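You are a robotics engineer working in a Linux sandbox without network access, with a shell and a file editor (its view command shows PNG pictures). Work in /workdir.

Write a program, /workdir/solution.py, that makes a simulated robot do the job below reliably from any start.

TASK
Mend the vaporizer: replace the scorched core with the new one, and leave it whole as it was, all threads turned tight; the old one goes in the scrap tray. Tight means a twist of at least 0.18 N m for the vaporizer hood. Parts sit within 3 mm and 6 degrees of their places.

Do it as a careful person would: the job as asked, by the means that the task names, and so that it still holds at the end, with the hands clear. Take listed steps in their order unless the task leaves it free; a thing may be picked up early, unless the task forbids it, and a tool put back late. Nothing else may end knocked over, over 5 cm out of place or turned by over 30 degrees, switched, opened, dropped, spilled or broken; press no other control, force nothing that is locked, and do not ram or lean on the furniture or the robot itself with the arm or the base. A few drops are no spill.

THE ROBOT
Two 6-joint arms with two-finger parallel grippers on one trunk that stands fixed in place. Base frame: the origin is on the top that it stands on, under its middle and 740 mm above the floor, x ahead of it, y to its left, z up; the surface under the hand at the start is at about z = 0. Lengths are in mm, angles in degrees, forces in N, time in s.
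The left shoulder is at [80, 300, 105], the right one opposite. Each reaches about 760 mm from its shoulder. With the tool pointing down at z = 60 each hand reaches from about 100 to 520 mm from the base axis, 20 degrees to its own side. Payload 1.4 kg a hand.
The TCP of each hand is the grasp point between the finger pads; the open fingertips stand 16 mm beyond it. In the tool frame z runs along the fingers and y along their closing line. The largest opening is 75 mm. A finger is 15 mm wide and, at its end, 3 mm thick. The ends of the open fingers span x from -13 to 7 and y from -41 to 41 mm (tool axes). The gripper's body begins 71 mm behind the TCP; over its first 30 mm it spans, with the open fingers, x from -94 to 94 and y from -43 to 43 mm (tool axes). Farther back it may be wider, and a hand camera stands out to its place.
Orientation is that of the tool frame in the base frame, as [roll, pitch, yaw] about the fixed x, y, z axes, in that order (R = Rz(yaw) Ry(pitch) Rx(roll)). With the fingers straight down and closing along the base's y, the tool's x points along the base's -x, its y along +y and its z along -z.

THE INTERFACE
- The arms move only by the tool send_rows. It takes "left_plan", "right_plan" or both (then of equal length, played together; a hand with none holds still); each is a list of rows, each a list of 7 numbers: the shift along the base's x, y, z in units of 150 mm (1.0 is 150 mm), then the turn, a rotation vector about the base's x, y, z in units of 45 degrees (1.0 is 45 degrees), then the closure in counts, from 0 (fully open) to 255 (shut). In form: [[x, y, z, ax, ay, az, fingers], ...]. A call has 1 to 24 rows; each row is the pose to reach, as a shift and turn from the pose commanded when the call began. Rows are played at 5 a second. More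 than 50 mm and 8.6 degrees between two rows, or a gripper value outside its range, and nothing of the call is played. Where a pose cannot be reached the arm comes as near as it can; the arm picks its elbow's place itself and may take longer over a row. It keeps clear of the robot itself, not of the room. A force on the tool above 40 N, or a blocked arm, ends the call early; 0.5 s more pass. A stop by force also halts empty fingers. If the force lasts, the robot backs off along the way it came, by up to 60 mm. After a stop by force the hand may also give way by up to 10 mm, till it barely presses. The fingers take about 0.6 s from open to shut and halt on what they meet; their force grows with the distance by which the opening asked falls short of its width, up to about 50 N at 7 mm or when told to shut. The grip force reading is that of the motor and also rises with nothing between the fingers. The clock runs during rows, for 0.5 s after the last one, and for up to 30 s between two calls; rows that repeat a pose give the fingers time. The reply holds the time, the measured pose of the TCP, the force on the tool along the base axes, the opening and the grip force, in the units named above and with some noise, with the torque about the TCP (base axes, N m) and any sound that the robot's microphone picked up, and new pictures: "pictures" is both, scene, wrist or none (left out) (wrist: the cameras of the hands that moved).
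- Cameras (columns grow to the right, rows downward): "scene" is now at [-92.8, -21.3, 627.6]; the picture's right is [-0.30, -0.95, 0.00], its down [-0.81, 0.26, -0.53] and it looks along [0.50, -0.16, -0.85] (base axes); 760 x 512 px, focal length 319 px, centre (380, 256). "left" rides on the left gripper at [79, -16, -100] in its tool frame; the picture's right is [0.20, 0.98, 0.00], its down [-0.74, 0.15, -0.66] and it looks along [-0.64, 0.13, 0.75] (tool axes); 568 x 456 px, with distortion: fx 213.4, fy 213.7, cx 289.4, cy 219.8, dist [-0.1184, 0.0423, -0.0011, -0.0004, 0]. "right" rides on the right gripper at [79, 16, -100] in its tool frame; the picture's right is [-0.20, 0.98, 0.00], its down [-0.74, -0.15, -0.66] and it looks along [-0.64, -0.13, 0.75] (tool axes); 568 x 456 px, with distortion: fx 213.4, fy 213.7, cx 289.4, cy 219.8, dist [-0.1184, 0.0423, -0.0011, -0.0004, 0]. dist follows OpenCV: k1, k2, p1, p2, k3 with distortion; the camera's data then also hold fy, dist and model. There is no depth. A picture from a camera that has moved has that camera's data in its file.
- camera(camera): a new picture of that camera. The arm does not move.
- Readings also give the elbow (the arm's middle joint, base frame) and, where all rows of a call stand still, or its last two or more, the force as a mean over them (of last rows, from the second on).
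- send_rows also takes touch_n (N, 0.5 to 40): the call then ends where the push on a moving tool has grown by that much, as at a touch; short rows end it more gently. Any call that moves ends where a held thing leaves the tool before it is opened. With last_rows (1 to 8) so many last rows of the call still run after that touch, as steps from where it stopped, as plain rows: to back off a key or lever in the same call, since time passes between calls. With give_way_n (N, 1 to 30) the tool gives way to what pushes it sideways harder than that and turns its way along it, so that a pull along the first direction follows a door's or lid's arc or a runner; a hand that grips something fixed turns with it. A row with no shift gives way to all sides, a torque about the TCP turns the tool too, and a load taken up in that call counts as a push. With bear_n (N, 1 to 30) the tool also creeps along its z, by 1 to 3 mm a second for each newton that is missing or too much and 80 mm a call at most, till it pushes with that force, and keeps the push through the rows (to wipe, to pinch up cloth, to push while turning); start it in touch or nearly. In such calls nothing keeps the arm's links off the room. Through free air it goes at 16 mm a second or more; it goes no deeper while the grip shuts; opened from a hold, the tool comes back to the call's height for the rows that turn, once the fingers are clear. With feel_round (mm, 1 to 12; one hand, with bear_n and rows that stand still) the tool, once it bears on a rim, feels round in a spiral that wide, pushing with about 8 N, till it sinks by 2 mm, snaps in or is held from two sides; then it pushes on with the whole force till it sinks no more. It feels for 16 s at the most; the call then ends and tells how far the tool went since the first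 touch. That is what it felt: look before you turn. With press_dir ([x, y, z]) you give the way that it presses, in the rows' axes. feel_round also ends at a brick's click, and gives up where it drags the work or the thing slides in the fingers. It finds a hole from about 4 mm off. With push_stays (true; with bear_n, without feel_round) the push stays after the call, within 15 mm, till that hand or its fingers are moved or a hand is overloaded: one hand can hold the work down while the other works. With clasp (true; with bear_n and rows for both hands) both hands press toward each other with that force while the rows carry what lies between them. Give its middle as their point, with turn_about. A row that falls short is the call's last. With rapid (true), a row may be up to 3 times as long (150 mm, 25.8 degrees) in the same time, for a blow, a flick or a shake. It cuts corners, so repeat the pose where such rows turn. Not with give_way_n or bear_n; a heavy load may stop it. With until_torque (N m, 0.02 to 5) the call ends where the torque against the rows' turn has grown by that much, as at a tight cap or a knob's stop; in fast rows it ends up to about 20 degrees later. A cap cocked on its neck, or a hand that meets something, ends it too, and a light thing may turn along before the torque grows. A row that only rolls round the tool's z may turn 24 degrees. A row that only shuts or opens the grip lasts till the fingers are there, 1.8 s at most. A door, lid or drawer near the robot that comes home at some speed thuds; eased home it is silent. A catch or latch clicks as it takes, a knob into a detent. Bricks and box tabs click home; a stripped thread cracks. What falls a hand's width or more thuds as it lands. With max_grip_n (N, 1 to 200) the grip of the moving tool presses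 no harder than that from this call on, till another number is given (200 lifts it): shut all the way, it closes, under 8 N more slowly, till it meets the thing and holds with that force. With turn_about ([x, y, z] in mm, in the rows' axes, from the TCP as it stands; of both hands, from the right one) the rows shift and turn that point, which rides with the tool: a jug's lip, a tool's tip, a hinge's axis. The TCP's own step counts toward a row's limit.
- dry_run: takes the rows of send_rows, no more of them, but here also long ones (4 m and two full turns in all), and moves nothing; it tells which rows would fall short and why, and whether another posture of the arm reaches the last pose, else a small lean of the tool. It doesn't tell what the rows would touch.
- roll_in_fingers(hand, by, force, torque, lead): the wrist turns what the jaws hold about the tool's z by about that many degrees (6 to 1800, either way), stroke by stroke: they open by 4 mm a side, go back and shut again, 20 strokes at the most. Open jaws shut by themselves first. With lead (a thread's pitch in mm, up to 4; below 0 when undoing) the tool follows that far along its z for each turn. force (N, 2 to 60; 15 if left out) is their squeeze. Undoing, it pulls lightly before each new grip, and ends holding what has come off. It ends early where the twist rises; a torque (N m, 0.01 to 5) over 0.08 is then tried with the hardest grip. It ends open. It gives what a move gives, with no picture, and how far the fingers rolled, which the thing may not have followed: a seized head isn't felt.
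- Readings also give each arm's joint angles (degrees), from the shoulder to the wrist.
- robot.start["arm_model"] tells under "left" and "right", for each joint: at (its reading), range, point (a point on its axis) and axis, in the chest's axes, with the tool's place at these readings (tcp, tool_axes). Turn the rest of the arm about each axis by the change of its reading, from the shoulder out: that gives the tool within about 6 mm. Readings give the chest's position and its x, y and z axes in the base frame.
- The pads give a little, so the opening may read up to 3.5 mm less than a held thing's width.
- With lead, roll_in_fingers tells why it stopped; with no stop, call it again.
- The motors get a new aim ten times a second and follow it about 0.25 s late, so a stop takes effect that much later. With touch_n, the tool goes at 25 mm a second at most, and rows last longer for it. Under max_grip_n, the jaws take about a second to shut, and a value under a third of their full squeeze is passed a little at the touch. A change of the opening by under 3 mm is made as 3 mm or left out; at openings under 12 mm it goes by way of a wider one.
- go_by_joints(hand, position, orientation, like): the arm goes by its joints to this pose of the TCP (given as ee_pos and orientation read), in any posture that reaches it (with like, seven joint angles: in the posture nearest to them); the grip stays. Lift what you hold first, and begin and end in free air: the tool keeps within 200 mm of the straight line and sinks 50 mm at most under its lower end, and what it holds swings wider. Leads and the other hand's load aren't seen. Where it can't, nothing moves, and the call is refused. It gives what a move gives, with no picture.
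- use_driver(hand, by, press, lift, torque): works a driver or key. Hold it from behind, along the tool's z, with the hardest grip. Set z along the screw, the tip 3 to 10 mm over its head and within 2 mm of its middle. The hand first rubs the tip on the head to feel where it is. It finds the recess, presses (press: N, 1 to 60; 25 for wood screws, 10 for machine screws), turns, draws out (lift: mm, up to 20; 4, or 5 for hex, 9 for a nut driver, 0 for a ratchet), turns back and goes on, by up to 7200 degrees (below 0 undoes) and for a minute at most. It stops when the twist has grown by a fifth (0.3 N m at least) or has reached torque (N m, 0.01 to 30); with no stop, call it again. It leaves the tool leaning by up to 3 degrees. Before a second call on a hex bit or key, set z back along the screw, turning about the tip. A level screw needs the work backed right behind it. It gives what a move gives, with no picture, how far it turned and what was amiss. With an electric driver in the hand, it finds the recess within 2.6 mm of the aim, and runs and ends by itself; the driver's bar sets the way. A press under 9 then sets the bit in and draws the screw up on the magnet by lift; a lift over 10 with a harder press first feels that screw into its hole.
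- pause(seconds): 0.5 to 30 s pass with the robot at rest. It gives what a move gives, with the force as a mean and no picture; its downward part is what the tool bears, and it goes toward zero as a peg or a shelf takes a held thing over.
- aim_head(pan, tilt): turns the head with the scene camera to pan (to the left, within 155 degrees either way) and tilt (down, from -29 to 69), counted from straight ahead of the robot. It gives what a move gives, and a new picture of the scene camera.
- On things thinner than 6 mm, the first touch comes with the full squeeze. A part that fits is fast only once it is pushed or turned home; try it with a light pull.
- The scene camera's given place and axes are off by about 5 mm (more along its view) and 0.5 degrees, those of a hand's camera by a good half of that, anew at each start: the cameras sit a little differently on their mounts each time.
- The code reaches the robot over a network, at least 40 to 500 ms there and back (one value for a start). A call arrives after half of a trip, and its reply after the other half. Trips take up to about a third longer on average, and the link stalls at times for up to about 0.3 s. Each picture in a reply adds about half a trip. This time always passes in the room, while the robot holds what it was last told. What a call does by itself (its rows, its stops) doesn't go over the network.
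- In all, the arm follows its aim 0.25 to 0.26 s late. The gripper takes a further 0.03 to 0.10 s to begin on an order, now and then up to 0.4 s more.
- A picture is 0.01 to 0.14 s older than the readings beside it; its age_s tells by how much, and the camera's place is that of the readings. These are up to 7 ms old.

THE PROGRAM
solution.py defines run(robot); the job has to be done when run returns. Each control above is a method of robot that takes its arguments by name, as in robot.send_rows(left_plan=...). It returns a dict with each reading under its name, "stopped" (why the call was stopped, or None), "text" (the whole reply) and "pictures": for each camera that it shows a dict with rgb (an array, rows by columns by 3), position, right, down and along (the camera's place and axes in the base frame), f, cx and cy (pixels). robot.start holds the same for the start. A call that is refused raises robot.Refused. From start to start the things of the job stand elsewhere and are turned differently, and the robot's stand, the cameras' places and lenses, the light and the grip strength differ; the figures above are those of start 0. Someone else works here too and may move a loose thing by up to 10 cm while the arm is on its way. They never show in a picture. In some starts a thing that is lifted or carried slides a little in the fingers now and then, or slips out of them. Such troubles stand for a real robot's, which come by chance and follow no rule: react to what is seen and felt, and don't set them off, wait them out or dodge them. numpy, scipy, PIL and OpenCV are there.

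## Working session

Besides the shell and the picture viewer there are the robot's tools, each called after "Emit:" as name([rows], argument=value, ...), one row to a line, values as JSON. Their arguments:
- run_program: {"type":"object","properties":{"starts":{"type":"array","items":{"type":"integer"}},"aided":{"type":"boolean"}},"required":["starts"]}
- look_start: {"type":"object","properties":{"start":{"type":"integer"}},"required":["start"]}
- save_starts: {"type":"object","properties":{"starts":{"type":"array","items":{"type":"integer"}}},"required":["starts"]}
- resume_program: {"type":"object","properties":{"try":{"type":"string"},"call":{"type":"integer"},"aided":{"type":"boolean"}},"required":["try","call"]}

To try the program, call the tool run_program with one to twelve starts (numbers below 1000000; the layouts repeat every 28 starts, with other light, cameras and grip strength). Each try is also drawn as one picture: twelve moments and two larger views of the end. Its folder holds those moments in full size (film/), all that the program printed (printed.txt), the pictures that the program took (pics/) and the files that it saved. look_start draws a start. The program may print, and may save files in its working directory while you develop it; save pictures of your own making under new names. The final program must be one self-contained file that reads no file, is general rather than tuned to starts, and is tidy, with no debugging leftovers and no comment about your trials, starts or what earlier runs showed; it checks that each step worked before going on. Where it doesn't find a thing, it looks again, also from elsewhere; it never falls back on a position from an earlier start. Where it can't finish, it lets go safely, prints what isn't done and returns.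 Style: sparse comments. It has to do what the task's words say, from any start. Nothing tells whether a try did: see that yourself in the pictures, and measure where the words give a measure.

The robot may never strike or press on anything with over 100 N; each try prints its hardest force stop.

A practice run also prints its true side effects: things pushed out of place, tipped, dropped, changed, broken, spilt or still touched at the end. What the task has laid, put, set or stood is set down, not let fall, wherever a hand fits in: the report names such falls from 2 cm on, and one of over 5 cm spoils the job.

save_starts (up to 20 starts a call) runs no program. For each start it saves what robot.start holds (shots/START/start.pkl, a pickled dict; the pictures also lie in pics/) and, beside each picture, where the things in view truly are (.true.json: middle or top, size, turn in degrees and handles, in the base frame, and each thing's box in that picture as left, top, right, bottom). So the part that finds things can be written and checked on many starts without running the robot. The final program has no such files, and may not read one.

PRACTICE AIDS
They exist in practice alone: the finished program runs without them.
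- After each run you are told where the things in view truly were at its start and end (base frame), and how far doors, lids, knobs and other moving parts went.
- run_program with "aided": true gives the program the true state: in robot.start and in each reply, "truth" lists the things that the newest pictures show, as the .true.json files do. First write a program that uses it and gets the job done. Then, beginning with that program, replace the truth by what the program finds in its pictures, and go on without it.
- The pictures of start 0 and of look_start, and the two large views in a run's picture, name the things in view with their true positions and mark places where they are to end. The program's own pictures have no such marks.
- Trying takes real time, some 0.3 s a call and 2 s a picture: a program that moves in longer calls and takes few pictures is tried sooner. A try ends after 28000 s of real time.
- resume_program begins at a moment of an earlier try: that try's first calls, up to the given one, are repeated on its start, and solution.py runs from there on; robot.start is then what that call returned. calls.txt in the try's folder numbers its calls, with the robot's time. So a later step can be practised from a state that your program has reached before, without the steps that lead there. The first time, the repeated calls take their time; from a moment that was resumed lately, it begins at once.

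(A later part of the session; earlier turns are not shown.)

```bash
cd /workdir/dev; cat job.py
```

```text
from bench import *  #DEV
from itertools import product


class Handler:
    """Finds, picks up and puts down the parts."""

    def __init__(self, robot):
        self.robot, self.bench = robot, Bench()
        self.head = np.array(robot.start['pictures']['scene']['position'])
        self.arms = [Arm(robot, 'right'), Arm(robot, 'left')]
        self.arm = self.main = self.arms[0]
        self.hold = self.held = self.in_hand = None

    @property
    def idle(self):
        return self.arms[self.arm is self.arms[0]]

    def clearance(self, path, width=None, skip=()):
        """At each joint position: the arm's distance from known things, and a cost for coming near anything."""
        bench, load = self.bench, []
        skip = [t for thing in skip for t in bench.group(thing)]
        if self.held and not skip:
            skip = bench.group(self.held)
            load = [t.balls(self.in_hand @ inv(self.held.pose) @ t.pose) for t in skip]
        balls = np.vstack([self.arm.balls(q, width or self.arm.width, load) for q in path])
        other = self.idle.balls(self.idle.q, self.idle.width)
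        solid, heap = bench.distance(balls[:, :3], skip)
        solid = np.minimum(solid, (cdist(balls[:, :3], other[:, :3]) - other[:, 3]).min(1) - 15) - balls[:, 3]
        solid = np.minimum(solid, 4 * (balls[:, 2] - balls[:, 3]) + 3 + 100 * (balls[:, 3] > 44))
        solid, heap = (d.reshape(len(path), -1).min(1) for d in (solid, heap - balls[:, 3]))
        solid = np.minimum(solid, [3 * self.arm.shoulder_gap(q) for q in path])
        return solid, 10 * np.exp(-solid / 7) + np.logaddexp(0, (5 - heap) / 7)

    def above(self, tool, z):
        """Joints that lift the tool to that height, leaning as much as it takes."""
        for lean in range(0, 45, 5):
            lifted = raised(tool, max(0, z - tool[2, 3]))
            axis = turned(self.arm.chain.bearing(tool[:3, 3]))[:, 1]
            q = self.arm.joints_for(moved(lifted, [0, 0, 0, *(-lean * axis)]), margin=2)
            if q is not None:
                return q

    def travel(self, goal, **options):
        """Goes to a pose over or round whatever stands in the way."""
        arm, end = self.arm, self.above(goal, 0)
        if end is None:
            raise Mishap(f'the {arm.side} arm cannot reach {goal[:3, 3].round()}')

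        def rated(*stops):
            path = [arm.q]
            for q in (*stops, end):
                way = gap(arm.chain.fk(path[-1]), arm.chain.fk(q))
                steps = int(max(norm(way[:3]) / 13, norm(way[3:]) / 3.5, np.abs(q - path[-1]).max() / 4)) // 2 * 2 + 2
                path += list(np.linspace(path[-1], q, steps + 1)[1:])
            solid, cost = self.clearance(path[1:])
            height = np.mean([arm.chain.fk(q)[2, 3] for q in path[::4]])
            return cost.sum() + .03 * len(path) + .03 * height * bool(self.held), solid.min(), path[2::2]

        low = max(arm.pose[2, 3], goal[2, 3])
        ways = [()] + [(self.above(arm.pose, z), self.above(goal, z)) for z in np.arange(low, max(290, low + 1), 30)]
        best = min((rated(*way) for way in ways if all(q is not None for q in way)), key=lambda r: r[0])
        if best[1] < 4:
            for d in np.random.default_rng(0).normal([0, 0, 30, 0, 0, 0], [25, 25, 25, 8, 8, 15], (120, 6)):
                aside = moved(arm.pose, d)
                way = arm.joints_for(aside, arm.q, 2), self.above(aside, 260), self.above(goal, 260)
                if all(q is not None for q in way):
                    best = min(best, rated(*way), key=lambda r: r[0])
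        print('   travel', round(best[0], 1), 'clear', round(best[1], 1), 'rows', len(best[2]))  #DEV
        arm.fly(best[2], **options)

    def approach(self, part, at, hold, pitch, start=None):
        """The best way for the hand to be on a part that lies so, leaning from its axis by pitch:
        cost and the part's pose turned toward the hand. One that is brought from a start may lie in any direction."""
        arm, centre, tilt = self.arm, part.middle(at), tilt_of(at)
        bearing, tilts = arm.chain.bearing(centre), [tilt, -tilt] if 1 < tilt < 179 else [tilt]
        ways = product((0, 20, -20, 40, -40, 60, -60, 80, -80, 100, -100), tilts)
        if start is None and len(tilts) > 1:
            ways = [(wrap(azimuth(t * at[:3, 2]) - bearing), t) for t in tilts]
        best = np.inf, None
        for turn, tilt in ways:
            price = abs(turn) / 60
            if hold.stop and start is not None:
                price += abs(wrap(bearing + turn - heading_of(start))) / 12
            elif start is not None and 30 < abs(tilt) < 150:  # lying with its top to one side, it is easiest to stand up
                price = abs(abs(wrap(turn + 180 * (tilt < 0))) - 60) / 8
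            if price > best[0] or not -55 < wrap(pitch - tilt) < 85:
                continue
            frame = pose(centre, turned(bearing + turn, tilt)) @ pose(-UP * part.height / 2)
            tool = frame @ hold.tool(pitch)
            low = arm.joints_for(raised(tool, 3), margin=3)
            high = None if low is None else arm.joints_for(raised(tool, self.lift_for(part, at)), low, 2.5)
            if high is not None:
                solid, cost = self.clearance([low, high], hold.opening, [part])
                price += np.minimum(cost, 2.5 if hold.stop else np.inf).sum()
                if solid.min() > 1.5 and price < best[0]:
                    best = price, frame
        return best

    def on_stack(self, at):
        return norm(apply(inv(self.bench.base.pose), at[:3, 3])[:2]) < 20

    def lift_for(self, part, at):
        return max(part.entry - at[2, 3], 0) + 8 if self.on_stack(at) else 25

    def plan(self, part, holds, targets):
        """How to take the part so that it can be put at one of the targets, which come with a cost:
        the hold, the pitch, and the part's pose now and there."""
        now, tilt = part.pose, tilt_of(part.pose)
        best, upright, ring = (np.inf, None), tilt < 17, part is self.bench.ring
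        if not 17 <= tilt <= 163:
            now = pose(part.centre, turned(0, 180 * round(tilt / 180))) @ pose(-UP * part.height / 2)
        for rank, hold in enumerate(holds):
            for more in (0, 5, -6, 10, 16, 24, 33, 42) if upright else np.arange(-180, 180, 4) - hold.lean:
                pitch = hold.lean + more
                extra = abs(more) / ((4 if ring else 12) if upright else (20 if ring else 200))
                extra += 4 * rank * (not hold.side)
                if extra > best[0] or upright and more < 0 and self.bench.mouth.carrier is part:
                    continue
                cost, start = self.approach(part, now, hold, pitch)
                for price, target in targets:
                    if cost + extra + price < best[0]:
                        further, end = self.approach(part, raised(target, max(0, 8 - hold.height)), hold, pitch, start)
                        best = min(best, (cost + extra + price + further, (hold, pitch, start, end)), key=lambda b: b[0])
        print('   plan', part.name, round(best[0], 1), best[1] and (best[1][0].height, best[1][1], heading_of(best[1][2]).round(), heading_of(best[1][3]).round(), tilt_of(best[1][3]).round(), best[1][3][:3, 3]))  #DEV
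        return best[1]

    def free_spot(self, part):
        """A bare place in easy reach, where the part is not in the way of the hand at another thing."""
        bench, spots = self.bench, np.c_[CELLS.reshape(-1, 2), np.full(CELLS.size // 2, 15)]
        cost = norm(spots[:, :2] - part.centre[:2], axis=1) / 70 + np.exp((part.radius + 45 - bench.room.ravel()) / 14)
        cost += 1e3 * (~ndimage.binary_erosion(bench.bare).ravel() | (spots[:, 0] < 150))
        for arm in {self.arm, self.main}:
            out = spots[:, :2] - arm.chain.foot
            cost += ((norm(out, axis=1) - 290) / 110) ** 4 + np.exp((45 - bench.room_at(spots[:, :2] + 60 * unit(out))) / 20)
        for t in bench.others(*bench.group(part)):
            if t.carrier is None:
                margin = 80 if bench.hood in (t, part) and t is not bench.base else 50
                cost += np.exp((part.radius + margin - t.shapes[0].distance(apply(inv(t.pose), spots))) / 12)
        if cost.min() > 40:
            raise Trouble(f'there is no room to put the {part.name} down')
        return spots[cost.argmin()] * [1, 1, 0]

    def arms_as_bodies(self, arms):
        return [(Balls(arm.balls(arm.q, arm.width) + [0, 0, 0, 3]), pose()) for arm in arms]

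    def scene(self, spot):
        d = spot - self.head
        reply = self.robot.aim_head(pan=float(azimuth(d)), tilt=float(min(68, -azimuth([norm(d[:2]), d[2]]))))
        note_scene(reply)  #DEV
        return self.scene_picture(reply)

    def scene_picture(self, reply):
        pic = Picture(reply['pictures']['scene'])
        pic.hand = self.arms_as_bodies(self.arms)
        self.bench.map_table(pic)
        return pic

    def observe(self, along=()):
        """A picture from the hand. Near the vaporizer it also serves to correct the arm's estimate."""
        arm, bench, base = self.arm, self.bench, self.bench.base
        arm.picture()
        if not arm.mounted and not self.held:
            arm.find_mount()
        self.carry_along()
        if norm(arm.pose[:2, 3] - base.pose[:2, 3]) < 70 and not base.lost:
            site = arm.sight(base.pose, bench.bodies([base, *along]), bench.bodies(bench.others(base, *along)), base.doubt)
            if site is None:
                base.lost = True
                raise Mishap('the vaporizer is not where it was')
            bench.shift(base, site)
            base.doubt = .5
            self.carry_along()
        pic = arm.picture()
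        pic.hand += self.arms_as_bodies([self.idle])
        bench.map_table(pic)
        return pic

    def lookout(self, bearing):
        return hand_pose(np.r_[self.arm.chain.foot, 0] + turned(bearing) @ [230, 0, 250], bearing, 35)

    def withdraw(self):
        self.travel(self.lookout(40 * np.sign(self.arm.chain.foot[1])))

    def make_way(self, spot):
        """Takes the idle hand away if it is near the spot."""
        if norm(self.idle.pose[:3, 3] - spot) < 230:
            self.arm = self.idle
            try:
                self.withdraw()
            finally:
                self.arm = self.idle

    def views(self, near):
        yield self.observe()
        yield self.scene(near)
        for turn in (0, 40, -40, 80, -80):
            self.travel(self.lookout(np.clip(self.arm.chain.bearing(near) + turn, -70, 70)), picture=True)
            yield self.observe()
            yield self.scene(near - [0, 400 * int(turn / 80), 0])

    def search(self, thing):
        """Looks for a thing from one place after another, and grows less particular as it goes."""
        near = thing.centre if thing.pose[0, 3] else np.r_[self.arm.chain.foot * .6 + [330, 0], 0]
        sightings = []
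        for pic in self.views(near):
            sightings.append(self.bench.sight(thing, pic))
            if self.bench.accept(thing, max(sightings, key=lambda s: s.odds), 3.5 - .6 * len(sightings)):
                return
        raise Trouble(f'the {thing.name} is nowhere to be seen')

    def carry_along(self):
        if self.held:
            self.bench.shift(self.held, self.arm.pose @ self.in_hand)

    def check_hold(self):
        """Sees how the part sits in the fingers. They may hide one that was picked up lying."""
        arm, part = self.arm, self.held
        pic, tips = self.observe(), apply(arm.pose, [9 * UP, 16 * UP])
        spread = [2.5, 1.2, 3.5, 3, 5, .01] if part is self.bench.ring else [2.5, .5, 2.5, .7, 4, .01]
        shown = self.bench.refine(part, pic, np.kron(np.eye(2), arm.pose[:3, :3]) * spread, tips[0], (0, 7, 14))
        if (abs(arm.width - self.hold.width) > 4 or not (shown or self.hold in part.fallen)
                or part.shapes[0].distance(apply(inv(part.pose), tips)).min() > 4):
            raise Mishap(f'the {part.name} is not in the fingers')
        self.in_hand = inv(arm.pose) @ part.pose

    def look_at(self, part):
        """Holds the hand over a part and finds its exact pose, wherever it has got to."""
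        arm, part.not_at = self.arm, []
        for _ in range(7):
            if part.lost:
                self.search(part)
            self.make_way(part.centre)
            if arm.width > part.hold.opening + 3:
                arm.set_width(part.hold.opening)
            view, close = self.view_of(part), part.doubt < 7
            if norm(gap(arm.pose, view)[:3]) > 20:
                self.travel(view, picture=True)
            if not self.bench.find(part, self.observe()):
                part.not_at.append(part.centre)
            elif close and norm(part.centre[:2] - view[:2, 3]) < 30:
                return
        raise OutOfReach(f'the {part.name} cannot be made out')

    def view_of(self, part):
        """A pose over the part in which the hand is well clear of everything."""
        top = max(50, max(t.span(t.pose)[1] for t in self.bench.group(part)) + 22 + 60 * (part.doubt > 7))
        bearing, far = self.arm.chain.bearing(part.centre), norm(part.centre[:2] - self.arm.chain.foot)
        best = np.inf, None
        for up, turn in product(range(0, 160, 20), (0, 30, -30, 60, -60, 90, -90)):
            if up / 10 + abs(turn) / 60 < best[0]:
                view = hand_pose([*part.centre[:2], top + up], bearing + turn, 15 + max(0, far - 420) / 6)
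                q = self.above(view, 0)
                if q is not None:
                    best = min(best, (up / 10 + abs(turn) / 60 + self.clearance([q])[1][0], view), key=lambda b: b[0])
        if best[1] is None:
            raise OutOfReach(f'the {part.name} is out of reach')
        return best[1]

    def grip(self, part, squeeze=None):
        arm, hold = self.arm, self.hold
        arm.set_width(hold.stop, max_grip_n=squeeze or hold.squeeze)
        if hold.stop:
            self.ease_grip(hold.stop)
        if abs(arm.width - hold.width + 1) > 3.5 + bool(hold.stop):
            raise Mishap(f'the fingers missed the {part.name}')
        self.held, self.in_hand = part, inv(arm.pose) @ part.pose
        self.in_hand[1, 3] = -hold.side

    def ease_grip(self, opening):
        """Tries openings till the ring is only just nipped; from a harder grip it springs away."""
        arm = self.arm
        for most in (11.5, 13, 17, 23, 30):
            if arm.force < most and (arm.force > 4.5 or arm.width < 34.2):
                return
            opening = min(arm.width - .9, 35.2) if 4.5 < arm.force < 40 else opening - .6
            arm.set_width(43)
            arm.set_width(opening)

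    def release(self):
        self.carry_along()
        if norm(gap(self.arm.cmd, self.arm.read)) > 4:
            with suppress(Slipped):
                self.arm.relax()
        self.held = None
        self.arm.set_width(self.hold.opening)

    def reach_for(self, part, pitch, frame):
        arm, tool = self.arm, frame @ self.hold.tool(pitch)
< truncated lines 290-370 >
... if part.pose[2, 3] > end + 2.2 and part is not bench.ring:
                        print('WIGGLE', part.name, radius)  #DEV
                        arm.move(*[moved(down, radius * turned(a)[:, 0]) for a in range(0, 450, 45)], down, picture=True)
                        self.check_hold()
                if part.pose[2, 3] < end + 2.2 and tilt_of(part.pose) < 7:
                    break
                print('RETRY', part.name)  #DEV
            else:
                arm.move(self.tool_for(seat(part.entry + 9)), step=6)
                raise Mishap(f'the {part.name} does not go into its seat')

    def axis_under(self, part):
        bench = self.bench
        under = {bench.ring: bench.new, bench.chamber: bench.new, bench.cap: bench.chamber}.get(part, bench.base)
        return (.7 * under.centre + .3 * bench.base.centre)[:2]

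    def let_go(self, part):
        bench = self.bench
        self.release()
        part.doubt = 3.
        if norm(part.centre[:2] - bench.base.centre[:2]) < 20:
            bench.shift(part, raised(bench.base.pose, min(part.seat, part.pose[2, 3] + 1)))
            part.carrier = bench.base
        elif tilt_of(part.pose) < 20:
            bench.shift(part, pose(part.pose[:3, 3]))
        top = max(t.span(t.pose)[1] for t in bench.group(part))
        self.arm.move(raised(self.arm.pose, np.clip(top + 30 - self.arm.pose[2, 3], 18, 50)), step=8, picture=True)

    def targets(self, part, goal):
        bench, tilt = self.bench, tilt_of(part.pose)
        if goal == 'seat':
            return [(0, pose([*bench.base.pose[:2, 3], part.entry + 3 if part is bench.ring else part.seat]))]
        if goal == 'tray':
            middle = bench.tray.pose[:3, 3] + 4 * UP
            toward = unit(np.r_[self.arm.chain.foot, 4] - middle)
            return [(d / 20 + t / 60, part.resting(middle + d * toward, 0, t))
                    for d in (0, 16) for t in (0, 90, 180) if abs(t - tilt) < 100]
        plate = [apply(bench.base.pose, [x, y, PLATE]) for x in (37, -37) for y in (33, -33)]
        table = self.free_spot(part)
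        if part is bench.ring:
            return [(0, part.resting(spot)) for spot in plate] + [(12, part.resting(table))]
        tilts = [0] + [7, 11 if part is bench.mouth else 15, *[50] * (part is bench.cap), *part.rests] * int(tilt > 30)
        return [(t / 3, part.resting(table, 0, t)) for t in tilts]

    def put(self, part, goal, target):
        if goal == 'seat':
            self.insert(part, heading_of(target))
        else:
            self.travel(self.tool_for(raised(target, 30)), picture=True)
            self.check_hold()
            if goal == 'tray':
                tray, before = self.bench.tray, self.bench.tray.centre
                if not self.bench.find(tray, self.observe()) or norm(tray.centre - before) > 30:
                    raise Mishap('the tray is not where it was')
                target = moved(target, tray.centre - before)
            self.set_down(part, target)

    def transfer(self, part, goal):
        """Takes the part and puts it at the goal, or else stands it where it can be taken better."""
        bench, place = self.bench, self.bench.place_of(part)
        awkward = tilt_of(part.pose) > 12 and part is not bench.mouth or part is bench.ring and place != 'aside'
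        for goal in dict.fromkeys(['aside' if goal == 'seat' and awkward else goal, 'aside']):
            holds = part.fallen if tilt_of(part.pose) > 40 else [part.hold]
            if part is bench.ring and place != 'seat':
                holds = BY_WALL if goal == 'seat' else part.fallen
            plan = self.plan(part, holds, self.targets(part, goal))
            if plan:
                break
        else:
            raise OutOfReach(f'the {part.name} cannot be taken from where it is')
        self.hold, pitch, start, end = plan
        self.reach_for(part, pitch, start)
        threaded = part is bench.hood and place in ('seat', 'thread')
        if threaded and goal != 'seat':
            self.unscrew(pitch)
        else:
            self.grip(part)
        if self.hold.stop:
            self.hop(part, end @ self.hold.tool(pitch))
        elif not (threaded and goal == 'seat'):
            self.lift(part)
            self.put(part, goal, end)
        if part is bench.hood and goal == 'seat':
            self.screw_on(pitch)
        self.let_go(part)

    def needs(self, part):
        """What has to be seen to before the part goes into its seat."""
        bench = self.bench
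        under = bench.parts[bench.parts.index(part) - 1]
        if self.on_stack(part.pose) or under is bench.old:
            return None
        if part is bench.hood and bench.mouth not in bench.group(part) and not bench.mouth.checked:
            return bench.mouth, 'aside'
        return None if under.checked else (under, 'seat')

    def advance(self, part, goal):
        """Does the next thing that gets the part to its goal; tells whether it is seen to be there."""
        bench = self.bench
        for thing in [bench.base] + [bench.tray] * (goal == 'tray'):
            if thing.lost:
                self.search(thing)
            self.make_way(thing.centre)
        self.look_at(part)
        if self.arm is not self.main:
            self.transfer(part, 'aside')
            self.change_arms()
        elif bench.place_of(part) == goal:
            return True
        elif goal == 'seat' and self.needs(part):
            self.bring(*self.needs(part))
        else:
            self.transfer(part, goal)
        return False

    def bring(self, part, goal):
        """Gets a part into its seat, onto the table or into the tray. What one arm cannot reach, the other fetches."""
        for _ in range(14):
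            TAG[0] = part.name.split()[-1] + '>' + goal  #DEV
            try:
                try:
                    part.checked = self.advance(part, goal)
                    if part.checked:
                        return
                except OutOfReach as e:
                    print('MISHAP reach:', e)  #DEV
                    self.change_arms()
            except Mishap as mishap:
                print('MISHAP', mishap)  #DEV
                self.recover()
        raise Trouble(f'the {part.name} could not be moved')

    def change_arms(self):
        self.withdraw()
        self.arm = self.idle
        if not self.arm.mounted:
            self.calibrate()

    def calibrate(self):
        """Learns how the arm is bent by looking at the vaporizer from three sides; tells whether it was seen."""
        arm, bench, base, pictures = self.arm, self.bench, self.bench.base, []
        for turn, back, z in [(0, 35, 240), (35, 30, 225), (-35, 30, 225)] * 2:
            if base.lost:
                self.search(base)
            heading = arm.chain.bearing(base.centre) + turn
            with suppress(Mishap):
                self.travel(hand_pose(base.pose[:3, 3] + turned(heading) @ [-back, 0, z], heading, 25), picture=True)
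                pictures.append(self.observe([bench.hood] * bench.tight))
            if len(pictures) == 3:
                break
        return pictures

    def recover(self):
        """After a mishap: sets down what is still in the fingers, opens them and backs off."""
        arm, part = self.arm, self.held
        for other in self.bench.parts:
            other.checked = False
        with suppress(Trouble):
            arm.relax()
            self.carry_along()
            if part and self.gripping() and self.bench.place_of(part) not in ('seat', 'thread'):
                self.back_off(self.lift_for(part, part.pose))
                self.carry_along()
                spot = self.free_spot(part)
                target = moved(part.pose, [*(spot - part.centre)[:2], -part.span(part.pose)[0], 0, 0,
                                           arm.chain.bearing(spot) - arm.chain.bearing(part.centre)])
                self.travel(raised(target, 30) @ inv(self.in_hand))
                self.set_down(part, target @ pose(r=turned(heading_of(inv(self.in_hand)))))
                return self.let_go(part)
        self.carry_along()
        self.held = None
        if part:
            part.lost = True
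        with suppress(Mishap):
            if self.hold and arm.width < self.hold.opening - 3:
                arm.set_width(self.hold.opening)
            self.back_off(30)

    def gripping(self):
        return abs(self.arm.width - self.hold.width + 1) < 4 and self.arm.force > 4.5

    def back_off(self, by):
        arm = self.arm
        path = [self.above(arm.pose, arm.pose[2, 3] + d) for d in np.linspace(0, by, int(by / 10) + 2)[1:]]
        arm.drive([q for q in path if q is not None], picture=True)


class Job(Handler):
    def survey(self):
        """Finds the things and picks the arm."""
        bench, base = self.bench, self.bench.base
        if not bench.find(base, self.scene_picture(self.robot.start)):
            self.search(base)
        self.arm = self.main = min(self.arms, key=lambda a: norm(a.chain.foot - base.centre[:2]))
        for arm in self.arms:
            bench.map_table(arm.picture())
        pictures = self.calibrate()
        if not pictures:
            raise Trouble('the vaporizer cannot be made out')
        pictures.append(self.scene(np.r_[self.arm.chain.foot + [280, 0], 0]))
        for thing in (bench.tray, bench.new):
            if not bench.accept(thing, max((bench.sight(thing, pic) for pic in pictures), key=lambda s: s.odds), 2):
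                self.search(thing)

    def on_hood(self, pitch, turn, rise=0.):
        hood, base = self.bench.hood, self.bench.base
        return hand_pose([*base.pose[:2, 3], hood.pose[2, 3] + hood.hold.height + rise], self.arm.chain.bearing(base.centre) + turn, pitch)

    def sweep(self, pitch):
        """How far the hand can swing round the hood, each way from where it is."""
        ends = []
        for step in (-5, 5):
            turn = self.turn_now()
            while abs(turn + step) < 66 or abs(turn + step) < abs(turn):
                path = [self.arm.joints_for(self.on_hood(pitch, turn + step, z - self.bench.hood.pose[2, 3]), margin=4) for z in (60, 86)]
                if any(q is None for q in path) or self.clearance(path, 75, [self.bench.base, self.bench.hood])[1].max() > 1.2:
                    break
                turn += step
            ends.append(turn)
        print('   sweep', ends)  #DEV
        if ends[1] - ends[0] < 25:
            raise Trouble('there is no room to turn the hood')
        return ends

    def turn_now(self):
        return wrap(heading_of(self.arm.pose) - self.arm.chain.bearing(self.bench.base.centre))

    def swing(self, pitch, to, rise=0., press=0., **options):
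        start = self.turn_now()
        shares = np.linspace(0, 1, int(abs(to - start) / 13) + 2)[1:]
        return self.arm.move(*[self.on_hood(pitch, start + s * (to - start), s * rise - press) for s in shares], **options)

    def regrip(self, pitch, turn, squeeze=None):
        """Opens, swings back, measures the hood's height and grips it again."""
        hood, base = self.bench.hood, self.bench.base
        if self.held:
            self.release()
        self.bench.shift(hood, raised(base.pose, hood.pose[2, 3]))
        self.swing(pitch, turn, picture=True)
        if not self.bench.refine(hood, self.observe(), [.5, .5, 1.2, .3, .3, 0]):
            raise Mishap('the hood is not on its thread')
        self.grip(hood, squeeze)

    def comes_off(self):
        """Tries the hood with a light pull."""
        arm, hood, level = self.arm, self.bench.hood, self.arm.pose
        arm.move(raised(level, 12), step=3, picture=True)
        self.check_hold()
        if hood.pose[2, 3] > hood.seat + 3:
            return True
        arm.move(level, step=3)
        return False

    def unscrew(self, pitch):
        """Turns the hood till it comes off, and ends holding it."""
        hood, home = self.bench.hood, self.turn_now()
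        self.bench.tight = False
        if hood.pose[2, 3] > hood.seat - 1.5:
            self.grip(hood)
            if self.comes_off():
                return
        first, last = self.sweep(pitch)
        for _ in range(int(2400 / (last - first))):
            loose = hood.pose[2, 3] > hood.seat - 1.5
            end = max(home, first + 25) if loose else last
            self.regrip(pitch, first, 45 if hood.pose[2, 3] < HOME + 1 else None)
            self.swing(pitch, end, min(PITCH * (end - first) / 360, max(hood.seat - hood.pose[2, 3], 0)))
            if loose and self.comes_off():
                return
        raise Trouble('the hood does not come off')

    def screw_on(self, pitch):
        """Turns the hood down till it is tight; one that binds too early is taken off again."""
        self.turn_down(pitch)
        self.bench.tight = bool(self.bench.hood.pose[2, 3] < HOME + 3)
        print('>> TIGHT', self.bench.hood.pose[2, 3], self.arm.twist)  #DEV
        if not self.bench.tight:
            self.unscrew(pitch)
            raise Mishap('the hood binds on its thread')

    def turn_down(self, pitch):
        arm, hood, strained = self.arm, self.bench.hood, 0
        last, first = self.sweep(pitch)
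        for _ in range(int(2200 / (first - last))):
            sink = min(PITCH * (self.turn_now() - last) / 360, max(hood.pose[2, 3] - HOME, 0))
            if not self.swing(pitch, last, -sink, 2, turn=4 if hood.pose[2, 3] < HOME + 2.5 else 7, until_torque=.15):
                self.carry_along()
                for turn in np.arange(self.turn_now() - 3, last, -2):
                    self.swing(pitch, turn, rest=2)
                    strained += 2 * (arm.twist > TIGHT)
                    if arm.twist > FIRM or strained > 45:
                        return
            self.regrip(pitch, first, 200 if hood.pose[2, 3] < HOME + 3.5 else None)
        raise Mishap('the hood does not tighten')

    def mend(self, steps):
        """Works through the steps, striking out each one that is done."""
        self.survey()
        while steps:
            self.bring(*steps[0])
            steps.pop(0)
            for rider in self.bench.hosts:
                if rider.lost:
                    with suppress(Trouble):
                        self.search(rider)


def run(robot):
    job = Job(robot)
    JOB.append(job)  #DEV
    bench = job.bench
    steps = [(bench.hood, 'aside'), (bench.chamber, 'aside'), (bench.ring, 'aside'), (bench.old, 'tray'),
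             *[(part, 'seat') for part in bench.parts[1:]]]
    try:
        job.mend(steps)
        print('DONE')  #DEV
    except Trouble as trouble:
        traceback.print_exc(file=__import__('sys').stdout)  #DEV
        job.recover()
        words = {'aside': 'taken off', 'tray': 'put in the scrap tray', 'seat': 'fitted'}
        print(f'Stopped: {trouble}. Not done:', ', '.join(f'{part.name} {words[goal]}' for part, goal in steps))
    with suppress(Trouble):
        job.withdraw()
```

```bash
cd /workdir/dev; sed -n 285,375p job.py
```

```text
        self.held = None
        self.arm.set_width(self.hold.opening)

    def reach_for(self, part, pitch, frame):
        arm, tool = self.arm, frame @ self.hold.tool(pitch)
        self.bench.shift(part, frame)
        if abs(arm.width - self.hold.opening) > 3:
            arm.set_width(self.hold.opening)
        over = raised(tool, max(arm.pose[2, 3] - tool[2, 3], 25))
        way = gap(arm.pose, over)
        if norm(way) > 12:
            self.travel(over)
        if norm(way[3:]) > 25:
            self.bench.refine(part, self.observe(), [2, 2, 2, 0, 0, 0])
        arm.settle(part.pose @ self.hold.tool(pitch), 2, 1 if part is self.bench.ring else 2.5)

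    def lift(self, part):
        start, part.carrier = self.arm.pose, None
        up = raised(start, self.lift_for(part, part.pose) + 2)
        self.arm.move(up, step=6, picture=True)
        if self.arm.pose[2, 3] < up[2, 3] - 14:
            self.put_back(start)
        self.check_hold()

    def put_back(self, start):
        self.arm.move(start, step=3)
        self.release()
        raise Mishap('something came along with the part')

    def hop(self, ring, tool):
        """Moves the ring without a pause: once off the core it gives way, and may creep out of the fingers."""
        arm, start, ring.carrier = self.arm, self.arm.pose, None
        up = raised(start, self.lift_for(ring, ring.pose) + 2)
        over = raised(tool, max(up[2, 3] - tool[2, 3], 20))
        with suppress(Slipped):
            arm.move(up, step=10, rest=0)
        if arm.force > 4.5 and arm.width > 34.7:
            ring.hold = ring.hold._replace(height=ring.hold.height + 1)
            self.put_back(start)
        for _ in range(3):
            with suppress(Slipped):
                far = norm(gap(arm.pose, tool)[:2])
                way = [up] * int(arm.pose[2, 3] < up[2, 3] - 6) + [over]
                if far > 70:
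                    self.travel(over)
                return arm.move(*way * int(5 < far <= 70), tool, step=19, turn=8)

    def tool_for(self, target):
        """The tool's pose that brings the held part to the target; the part may turn about its own axis."""
        spin = heading_of(inv(self.in_hand))
        return target @ pose(r=turned(-spin)) @ inv(self.in_hand)

    def height_over(self, target):
        return (self.arm.pose @ self.in_hand)[2, 3] - target[2, 3]

    def set_down(self, part, target):
        arm = self.arm
        arm.move(self.tool_for(raised(target, 9)), step=8)
        for depth in (3, 8, 13, 19):
            arm.move(self.tool_for(raised(target, -depth)), step=3)
            if self.height_over(target) + depth > 3:
                break
        if self.height_over(target) > 19:
            raise Mishap(f'something is in the way under the {part.name}')

    def insert(self, part, heading):
        """Lowers the held part into its seat, working it round a little where it catches."""
        arm, bench = self.arm, self.bench
        seat = lambda z: pose([*self.axis_under(part), z], turned(heading))
        stages = [(part.entry, part.seat)]
        if part is bench.hood:
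            stages = [(part.entry, part.entry - 10), (bench.base.height, part.seat)]
        elif self.hold.side:  # the finger inside the ring lands on the core
            stages = [(part.entry, part.entry - apply(inv(self.in_hand), 16 * UP)[2])]
        self.travel(self.tool_for(seat(part.entry + 9)), picture=True)
        for entry, end in stages:
            for attempt in range(4):
                if attempt or entry != part.entry:
                    arm.move(self.tool_for(seat(entry + 9)), step=6, picture=True)
                self.check_hold()
                arm.settle(self.tool_for(seat(entry + 2)), 1.1, 4, 7)
                down = self.tool_for(seat(end - 3))
                arm.move(down, step=3, picture=True)
                self.check_hold()
                for radius in (2.5, 4):
                    if part.pose[2, 3] > end + 2.2 and part is not bench.ring:
                        print('WIGGLE', part.name, radius)  #DEV
                        arm.move(*[moved(down, radius * turned(a)[:, 0]) for a in range(0, 450, 45)], down, picture=True)
                        self.check_hold()
                if part.pose[2, 3] < end + 2.2 and tilt_of(part.pose) < 7:
                    break
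```

```bash
cd /workdir/dev; cat bench.py shapes.py
```

```text
from arm import *  #DEV
from typing import NamedTuple

CELL, CORNER = 8., np.array([-100., -850])
CELLS = np.dstack([*np.meshgrid(np.arange(-100, 800, CELL), np.arange(-850, 850, CELL), indexing='ij')])
HOME, PITCH, TIGHT, FIRM = 62., 3., .27, .45
HEAD_POST = lathe('hand', (0, 0), (45, 0), (45, 400), (0, 400)), pose([25, 0, 0])


class Thing:
    """distinct: how seldom anything else looks like it, in log odds."""

    def __init__(self, name, shapes, radius, height, colours, distinct):
        self.name, self.shapes, self.radius, self.height = name, shapes, radius, height
        self.colours, self.distinct = colours, distinct
        self.pose, self.carrier, self.doubt, self.lost, self.not_at = pose(), None, 0., True, []

    def bodies(self):
        return [(shape, self.pose) for shape in self.shapes]

    def middle(self, at):
        return apply(at, UP * self.height / 2)

    @property
    def centre(self):
        return self.middle(self.pose)

    def stances(self, spot):
        """The ways it may stand there, each with how far it may be off."""
        return [(pose(spot, turned(heading)), [18, 18, 0, 0, 0, 14]) for heading in range(0, 180, 30)]


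class Sighting(NamedTuple):
    """members: the thing and the riders seen on it."""
    odds: float
    pose: np.ndarray
    members: list
    doubt: float


class Hold(NamedTuple):
    """Where the fingertips go on a part. They shut to the opening `stop`, with at most `squeeze` newtons."""
    height: float
    width: float
    squeeze: float
    lean: float
    side: float = 0.
    stop: float = 0.

    @property
    def opening(self):
        return self.width + (14 if self.side or self.stop else 20)

    def tool(self, pitch):
        corner = 7 * abs(np.sin(np.radians(pitch))) * bool(self.stop)
        return hand_pose([0, self.side, self.height + corner], 0, pitch)


# Held across, the soft ring turns oval and would not go over the core.
BY_WALL = [Hold(12.5, 7.5, 15, 2, side=side) for side in (14.7, -14.7)]
DEEP = [Hold(height, 37, 200, 2, stop=34) for height in (1, 4, 7)]


class Part(Thing):
    """seat, entry: the height of its foot when in place, and when just clear of what it sits on.
    rests: the tilts at which it may lie. fallen: the holds for it when it does not stand upright."""

    def __init__(self, name, shape, colours, distinct, seat, entry, rests, hold, *fallen):
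        super().__init__(name, [shape], shape.radius, shape.height, colours, distinct)
        self.seat, self.entry, self.rests, self.hold, self.fallen = seat, entry, rests, hold, fallen
        self.checked = False

    def span(self, at):
        """Its lowest and highest point."""
        r, z = self.shapes[0].rz.T
        along, across = at[2, 3] + z * at[2, 2], r * norm(at[:2, 2])
        return (along - across).min(), (along + across).max()

    def resting(self, spot, heading=0., tilt=0.):
        at = pose(spot, turned(heading, tilt)) @ pose(-UP * self.height / 2)
        return raised(at, spot[2] - self.span(at)[0])

    def stances(self, spot):
        off = 5 + self.height / 10
        return ([(self.resting(spot, 0, tilt), [off, off, 3, 0, 0, 0]) for tilt in (0, 180)]
                + [(self.resting(spot, heading, tilt), [off, off, 3, 5, 5, 18]) for heading in range(0, 360, 40) for tilt in self.rests])

    def balls(self, at):
        ring = [[self.radius * np.cos(a), self.radius * np.sin(a), z]
                for a in np.arange(8) * np.pi / 4 for z in (0, self.height / 2, self.height)]
        return np.c_[apply(at, ring), np.zeros(len(ring))]


def box_mean(image, uv, half):
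    """The mean of an image over squares round these pixels."""
    total, size = cv2.integral(np.float32(image), sdepth=cv2.CV_64F), image.shape[::-1]
    (u0, v0), (u1, v1) = (np.rint(uv + .5 + s * half[:, None]).clip(0, size).astype(int).T for s in (-1, 1))
    return (total[v1, u1] - total[v0, u1] - total[v1, u0] + total[v0, u0]) / ((u1 - u0) * (v1 - v0)).clip(1)


class Bench:
    """What is known about the table and the things on it."""

    def __init__(self):
        self.base = Thing('vaporizer', BASE, 90, 76, ['wood', 'teal'], 17)
        self.tray = Thing('scrap tray', TRAY, 78, 22, ['tray'], 19)
        as_core = 64, 76, [59, 103], Hold(34, 24, 25, 12), Hold(20, 37, 25, 12)
        self.old = Part('scorched core', core('scorch'), ['scorch'], 14.5, *as_core)
        self.new = Part('new core', core('ceramic'), ['ceramic'], 14, *as_core)
        self.ring = Part('seal ring', RING, ['red'], 17.5, 87, 105, [90], Hold(8.3, 37, 200, 2, stop=34.3), *DEEP)
        self.chamber = Part('herb chamber', CHAMBER, ['gold', 'black', 'steel'], 13.5, 97, 105, [90],
                            Hold(17, 37, 25, 15), Hold(20, 37, 25, 15))
        self.cap = Part('screen cap', CAP, ['gold'], 13.5, 125, 131, [90],
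                        Hold(17, 37, 20, 12), Hold(13, 37, 20, 12), Hold(3, 37, 20, 12))
        self.hood = Part('vaporizer hood', HOOD, ['teal'], 14.5, 71, 141, [90], Hold(69, 54, 35, 20), Hold(62, 54, 35, 20))
        self.mouth = Part('mouthpiece', MOUTH, ['wood', 'black'], 18, 146, 158, [98], Hold(37, 15, 25, 20), Hold(23, 26.5, 25, 20))
        self.parts = [self.old, self.new, self.ring, self.chamber, self.cap, self.hood, self.mouth]
        self.things = [self.base, self.tray, *self.parts]
        self.hosts = {self.cap: self.chamber, self.mouth: self.hood}
        for part in set(self.parts) - {self.new}:
            part.pose, part.carrier = pose(UP * (HOME if part is self.hood else part.seat)), self.hosts.get(part, self.base)
            part.doubt, part.lost = 1.5, False
        self.tight = True
        self.bare = np.zeros(CELLS.shape[:2], bool)
        self.room = np.zeros(self.bare.shape)

    def group(self, thing, lost=False):
        """The thing and all that it carries, or was last known to carry."""
        riders = [t for t in self.parts if t.carrier is thing and (lost or not t.lost)]
        return [thing] + [t for rider in riders for t in self.group(rider, lost)]

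    def others(self, *things):
        return [t for t in self.things if not t.lost and t not in things]

    def bodies(self, things):
        return [body for t in things for body in t.bodies()]

    def shift(self, thing, to):
        motion = to @ inv(thing.pose)
        for t in self.group(thing, lost=True):
            t.pose = motion @ t.pose

    def map_table(self, pic):
        """Notes where the table is seen bare; room is the distance to what is not accounted for."""
        uv = pic.project(np.dstack([CELLS, np.zeros(self.bare.shape)]))
        self.bare |= pic.inside(uv) & (pic.sample(uv, cv2.erode(pic.shows('table'), np.ones((5, 5)))) > .8)
        known = self.bare.copy()
        for t in self.others():
            known |= norm(CELLS - t.centre[:2], axis=2) < t.radius + 14
        known = ndimage.median_filter(known, 5)
        self.room = CELL * (ndimage.distance_transform_edt(known) - ndimage.distance_transform_edt(~known))

    def room_at(self, pts, room=None):
        return ndimage.map_coordinates(self.room if room is None else room, ((pts[:, :2] - CORNER) / CELL).T, order=1, mode='nearest')

    def distance(self, pts, skip):
        """How far points are from the things, and from what may stand on unknown ground.
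        That is taken to be the taller the more ground it covers, and to lean back a little."""
        feet = pts - pts[:, 2:] * [.4, 0, 1]
        tall = (-6 * self.room_at(feet, ndimage.minimum_filter(self.room, 21))).clip(0, 270)
        heap = np.where(feet[:, 0] < 150, 200, np.maximum(self.room_at(feet), pts[:, 2] - tall))
        solid = [shape.distance(apply(inv(t), pts)) for shape, t in self.bodies(self.others(*skip)) + [HEAD_POST]]
        return np.min(solid, 0), heap

    def refine(self, thing, pic, spread, pivot=None, drops=(0,)):
        """Fits a thing to the picture near where it is thought to be, or that much lower; tells whether it is there."""
        others, fits = pic.hand + self.bodies(self.others(*self.group(thing))), []
        for drop in drops:
            lower = [(shape, raised(t, -drop)) for shape, t in self.bodies(self.group(thing))]
            motion, found, _ = pic.fit(lower, others, thing.centre if pivot is None else pivot, spread)
            own, _, rim = pic.agreement([(shape, motion @ t) for shape, t in lower], others)
            fits.append((found * own * rim * (.9 if drop else 1), found, motion @ raised(thing.pose, -drop)))
        _, found, at = max(fits, key=lambda fit: fit[0])
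        self.fits = fits  #DEV
        seen(thing, at, found, pic)  #DEV
        if found > .45:
            self.shift(thing, at)
        return found > .45

    def footing(self, xy):
        """The points of the table, the tray or the vaporizer's plate at these places."""
        spots = np.pad(np.atleast_2d(xy), ((0, 0), (0, 1)))
        for t, half, level in ((self.base, [68, 63], PLATE), (self.tray, [60, 45], 4)):
            spots[(np.abs(apply(inv(t.pose), spots)[:, :2]) < half).all(1) & (not t.lost), 2] = level
        return spots.squeeze()

    def spots(self, thing, pic, others):
        """Places on the table, tray or plate where the picture has an unexplained patch of the thing's colours."""
        coarse = np.dstack(np.meshgrid(*[np.arange(1.5, n, 4) for n in pic.size]))
        expected = np.uint8(pic.cast(coarse.reshape(-1, 2), others)[3]).reshape(coarse.shape[:2])
        expected = cv2.resize(expected, pic.size, interpolation=cv2.INTER_NEAREST)
        known = likeness(pic.tones, expected)
        spots = self.footing(CELLS.reshape(-1, 2)) * [1, 1, thing in self.parts]
        middles = spots + UP * min(thing.radius, thing.height / 2)
        uv, scale = pic.project(middles), pic.f[0] / apply(inv(pic.pose), middles)[:, 2].clip(30)
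        wide = scale * (1.6 * max(thing.radius, thing.height / 2) + 10)
        free = pic.inside(uv) * (3 * box_mean(known * (expected < STUFF['hand']), uv, wide) - .5).clip(0, 1)
        for colour in thing.colours:
            own = pic.shows(colour) * (1 - known)
            if colour == 'steel':  # it mirrors what is round it, and shows by its edges
                spread = lambda image, n: cv2.morphologyEx(image, cv2.MORPH_GRADIENT, np.ones((n, n)))
                own = (spread(pic.tones[..., 0], 5) > .25) & (spread(expected, 11) == 0) & (expected < STUFF['hand'])
            patch = box_mean(own, uv, .8 * thing.radius * scale) - 2 * box_mean(own, uv, wide)
            for _ in range(3):
                i = (patch * free).argmax()
                if patch[i] * free[i] > .04:
                    yield spots[i]
                    free[norm(spots - spots[i], axis=1) < thing.radius + 8] = 0

    def seats(self, part):
        """The ways a part may sit on what it belongs on, each with how far it may be off."""
        host = self.hosts.get(part, self.base)
        for z in np.arange(HOME if part is self.hood else part.seat, part.entry + 3, 9):
            yield self.seat_on(host, z), [3, 3, 4, 5, 5, 0]
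        for heading in range(0, 360, 45) if part is self.ring else ():
            cocked = pose(apply(host.pose, UP * (part.entry - 2)), turned(heading, 30))
            yield cocked @ pose([4, 0, -3]), [3, 3, 3, 9, 9, 0]

    def seat_on(self, host, z):
        return host.pose @ pose(UP * (z - {self.base: 0, self.hood: HOME, self.chamber: self.chamber.seat}[host]))

    def rate(self, members, at, spread, pic, others):
        """Fits a thing and its riders from a guess, and rates the match."""
        thing = members[0]
        bodies = [(shape, at @ inv(thing.pose) @ t) for shape, t in self.bodies(members)]
        motion, found, _ = pic.fit(bodies, others, thing.middle(at), spread)
        odds = thing.distinct + pic.evidence([(s, motion @ t) for s, t in bodies], others) if found > .3 else -np.inf
        self.raw = odds  #DEV
        near = lambda spot, reach: np.exp(-(norm((thing.middle(motion @ at) - spot)[:2]) / reach) ** 2)
        odds += 1.5 * near(thing.centre, 80) + 5 * (not thing.lost and thing.doubt < 7) * near(thing.centre, 20)
        odds -= 4 * sum(near(spot, 35) for spot in thing.not_at)
        return Sighting(odds, motion @ at, members, max(2.5, (norm(at[:3, 3] - pic.pose[:3, 3]) - 140) / 35))

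    def sight(self, thing, pic):
        """The best match for a thing in a picture. It is sought farther and farther from where it should be."""
        group = self.group(thing, lost=thing in self.parts)
        sets = [group] + [[thing]] * (thing in self.parts and len(group) > 1)
        others, best = pic.hand + self.bodies(self.others(*group)), Sighting(-99, thing.pose, group, 0)

        def better(guesses):
            return max([best, *(self.rate(members, *guess, pic, others) for guess in guesses for members in sets)], key=lambda s: s.odds)

        if not thing.lost:
            lying = 8 < tilt_of(thing.pose) < 172
            tilt, off = 2.5 * (lying or thing.pose[2, 3] > 13), thing.doubt
            best = better([(thing.pose, [off, off, 3, tilt, tilt, 6 * lying] if thing in self.parts else [8, 8, 0, 0, 0, 4])])
        if thing in self.parts and not self.hosts.get(thing, self.base).lost:
            best = better(self.seats(thing))
        if best.odds < 7:
            best = better(guess for spot in self.spots(thing, pic, others) for guess in thing.stances(spot))
        sure = best.odds > 7 and tilt_of(best.pose) < 50 and thing.doubt <= 3 and not thing.lost
        if thing in self.parts and best.odds > -15 and not sure:
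            best = better(thing.stances(self.footing(thing.middle(best.pose)[:2])))
        seen(thing, best.pose, best.odds, pic, 'any', len(best.members))  #DEV
        return best

    def accept(self, thing, sighting, least=0.):
        thing.lost = sighting.odds < least
        if thing.lost:
            return False
        for rider in self.group(thing, lost=True):
            rider.lost = rider not in sighting.members
        flipped = thing is self.ring and tilt_of(sighting.pose) > 100
        self.shift(thing, sighting.pose @ pose(UP * thing.height, turned(0, 180)) if flipped else sighting.pose)
        thing.doubt = sighting.doubt
        if thing in self.parts:
            on_base = self.base if self.footing(thing.centre[:2])[2] == PLATE else None
            thing.carrier = self.hosts.get(thing, self.base) if self.place_of(thing) == 'seat' else on_base
        return True

    def find(self, thing, pic):
        return self.accept(thing, self.sight(thing, pic))

    def place_of(self, part):
        at = inv(self.seat_on(self.hosts.get(part, self.base), part.seat)) @ part.pose
        off, proud, level = norm(at[:2, 3]), at[2, 3], self.footing(part.centre[:2])[2]
        if part is self.hood and off < 8 and tilt_of(at) < 8 and proud < 5:
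            return 'seat' if self.tight else 'thread'
        if off < 4 and tilt_of(at) < 5 and -6 < proud < 3:
            return 'seat'
        if part is self.old and 0 < level < PLATE:
            return 'tray'
        if level == PLATE and not (part is self.ring and abs(part.pose[2, 3] - PLATE) < 3):
            return 'astray'
        return 'aside' if tilt_of(part.pose) < 8 or part in self.hosts else 'astray'
from vis import *  #DEV


def box(xs, ys, zs, stuff):
    return Convex([[x, y, z] for x in xs for y in ys for z in zs], stuff)


class HandShape:
    """The gripper as its own camera sees it, in the tool frame."""

    def __init__(self, side):
        self.near = near = 1 if side == 'right' else -1
        blade = np.array([[6.3, 0, 14.3], [6.3, 2.7, 14.3], [-7, 0, 13.4], [-7, 2, 13.4], [-71.4, 3.4, -60],
                          [7, 0, -60], [7, 16.7, -60], [-50, 6, -60]])
        self.parts = [(Lathe((28.5, -200, 'hand'), (28.5, -85)), -44, 0),
                      (box((-85, -20), (-70, 70), (-55, -90), 'blind'), 0, 0),
                      (box((-30, 7), (-25 * near, 38 * near), (-62, -85), 'blind'), 0, -near),
                      (box((-60, 7), (0, 30 * near), (-67, -75), 'blind'), 0, near)]
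        for s, y, z in ((near, 25.3, -55.1), (-near, 23.1, -49.4)):
            back = np.array([[6.3, 1, 3.9], [-8, 1, 3.9], [6.4, y, z], [6.4, y, -65.8], [6.4, 3, -65.8],
                             [-45, y, -68], [-45, 3, -68]])
            self.parts += [(Convex(v * [1, s, 1], 'hand'), 0, s) for v in (blade, back)]

    def bodies(self, tool, width):
        return [(shape, tool @ pose([x, s * width / 2, 0])) for shape, x, s in self.parts]

    def balls(self, width):
        """Spheres (x, y, z, radius) that roughly fill the hand."""
        finger = np.array([[3, 1.5, 12, 4], [-5, 1.5, 12, 4], [2, 3, 0, 5], [-14, 2, 0, 5], [0, 5, -15, 7], [-26, 3, -15, 6],
                           [-3, 9, -32, 10], [-38, 4, -32, 8], [-6, 12, -54, 14], [-32, 8, -54, 14], [-60, 4, -54, 9],
                           [-20, 10, -75, 16], [-55, 8, -75, 15]], float)
        finger[:, 1] += width / 2
        body = [[x, y, -80, 20] for x in (-14, -44, -72) for y in (-25, 0, 25)]
        body += [[-44, 0, -115, 32], [-44, 0, -160, 40], [10, 5 * self.near, -125, 14], [45, 10 * self.near, -120, 14],
                 [85, 17 * self.near, -107, 29]]
        return np.vstack([finger, finger * [1, -1, 1, 1], body])


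def lathe(stuff, *profile):
    return Lathe(*[(*p, stuff)[:3] for p in profile])


def core(stuff):
    return lathe(stuff, (0, 0), (10.7, 0), (12, 1.8), (12, 12), (18.5, 12), (18.5, 23), (12, 23), (12, 39.2), (10.7, 41), (0, 41))


PLATE = 58.2
BASE = [Slab(70, 65, 1.8, 56.3, 9, 'wood'), Slab(62.1, 57.3, 56.3, 58.2, .2, 'plate'),
        lathe('steel', (21.2, 58.2), (21.2, 73.4), (19.7, 76.1), (14.3, 76.1), (12.8, 74.4), (12.8, 60), (0, 60))]
TRAY = [Slab(65, 50, 0, 22, 3, 'tray')]
RING = lathe('red', (13.2, 0), (18.6, 0), (18.6, 10), (13.2, 10), (13.2, 0))
CHAMBER = lathe('steel', (0, 9), (13, 9), (13, 0), (18.6, 0), (18.6, 26.1, 'black'), (18.6, 31), (18.6, 34), (14, 34), (14, 14), (0, 14))
CAP = lathe('gold', (0, 0), (11, 0), (12.5, 2), (12.5, 6), (18.5, 6), (18.5, 14.6), (17.1, 16.1), (0, 16.1))
HOOD = lathe('teal', (0, 80), (22, 80), (22, 0), (27, 0), (27, 29.7, 'black'), (27.1, 60.9), (27, 80.4), (21.6, 89), (13, 96), (0, 96))
MOUTH = lathe('black', (0, 0), (6.7, 0), (6.7, 12, 'wood'), (13.3, 12, 'wood'), (13.3, 24.6, 'wood'), (8.1, 24.6), (6.4, 54), (0, 54))
```

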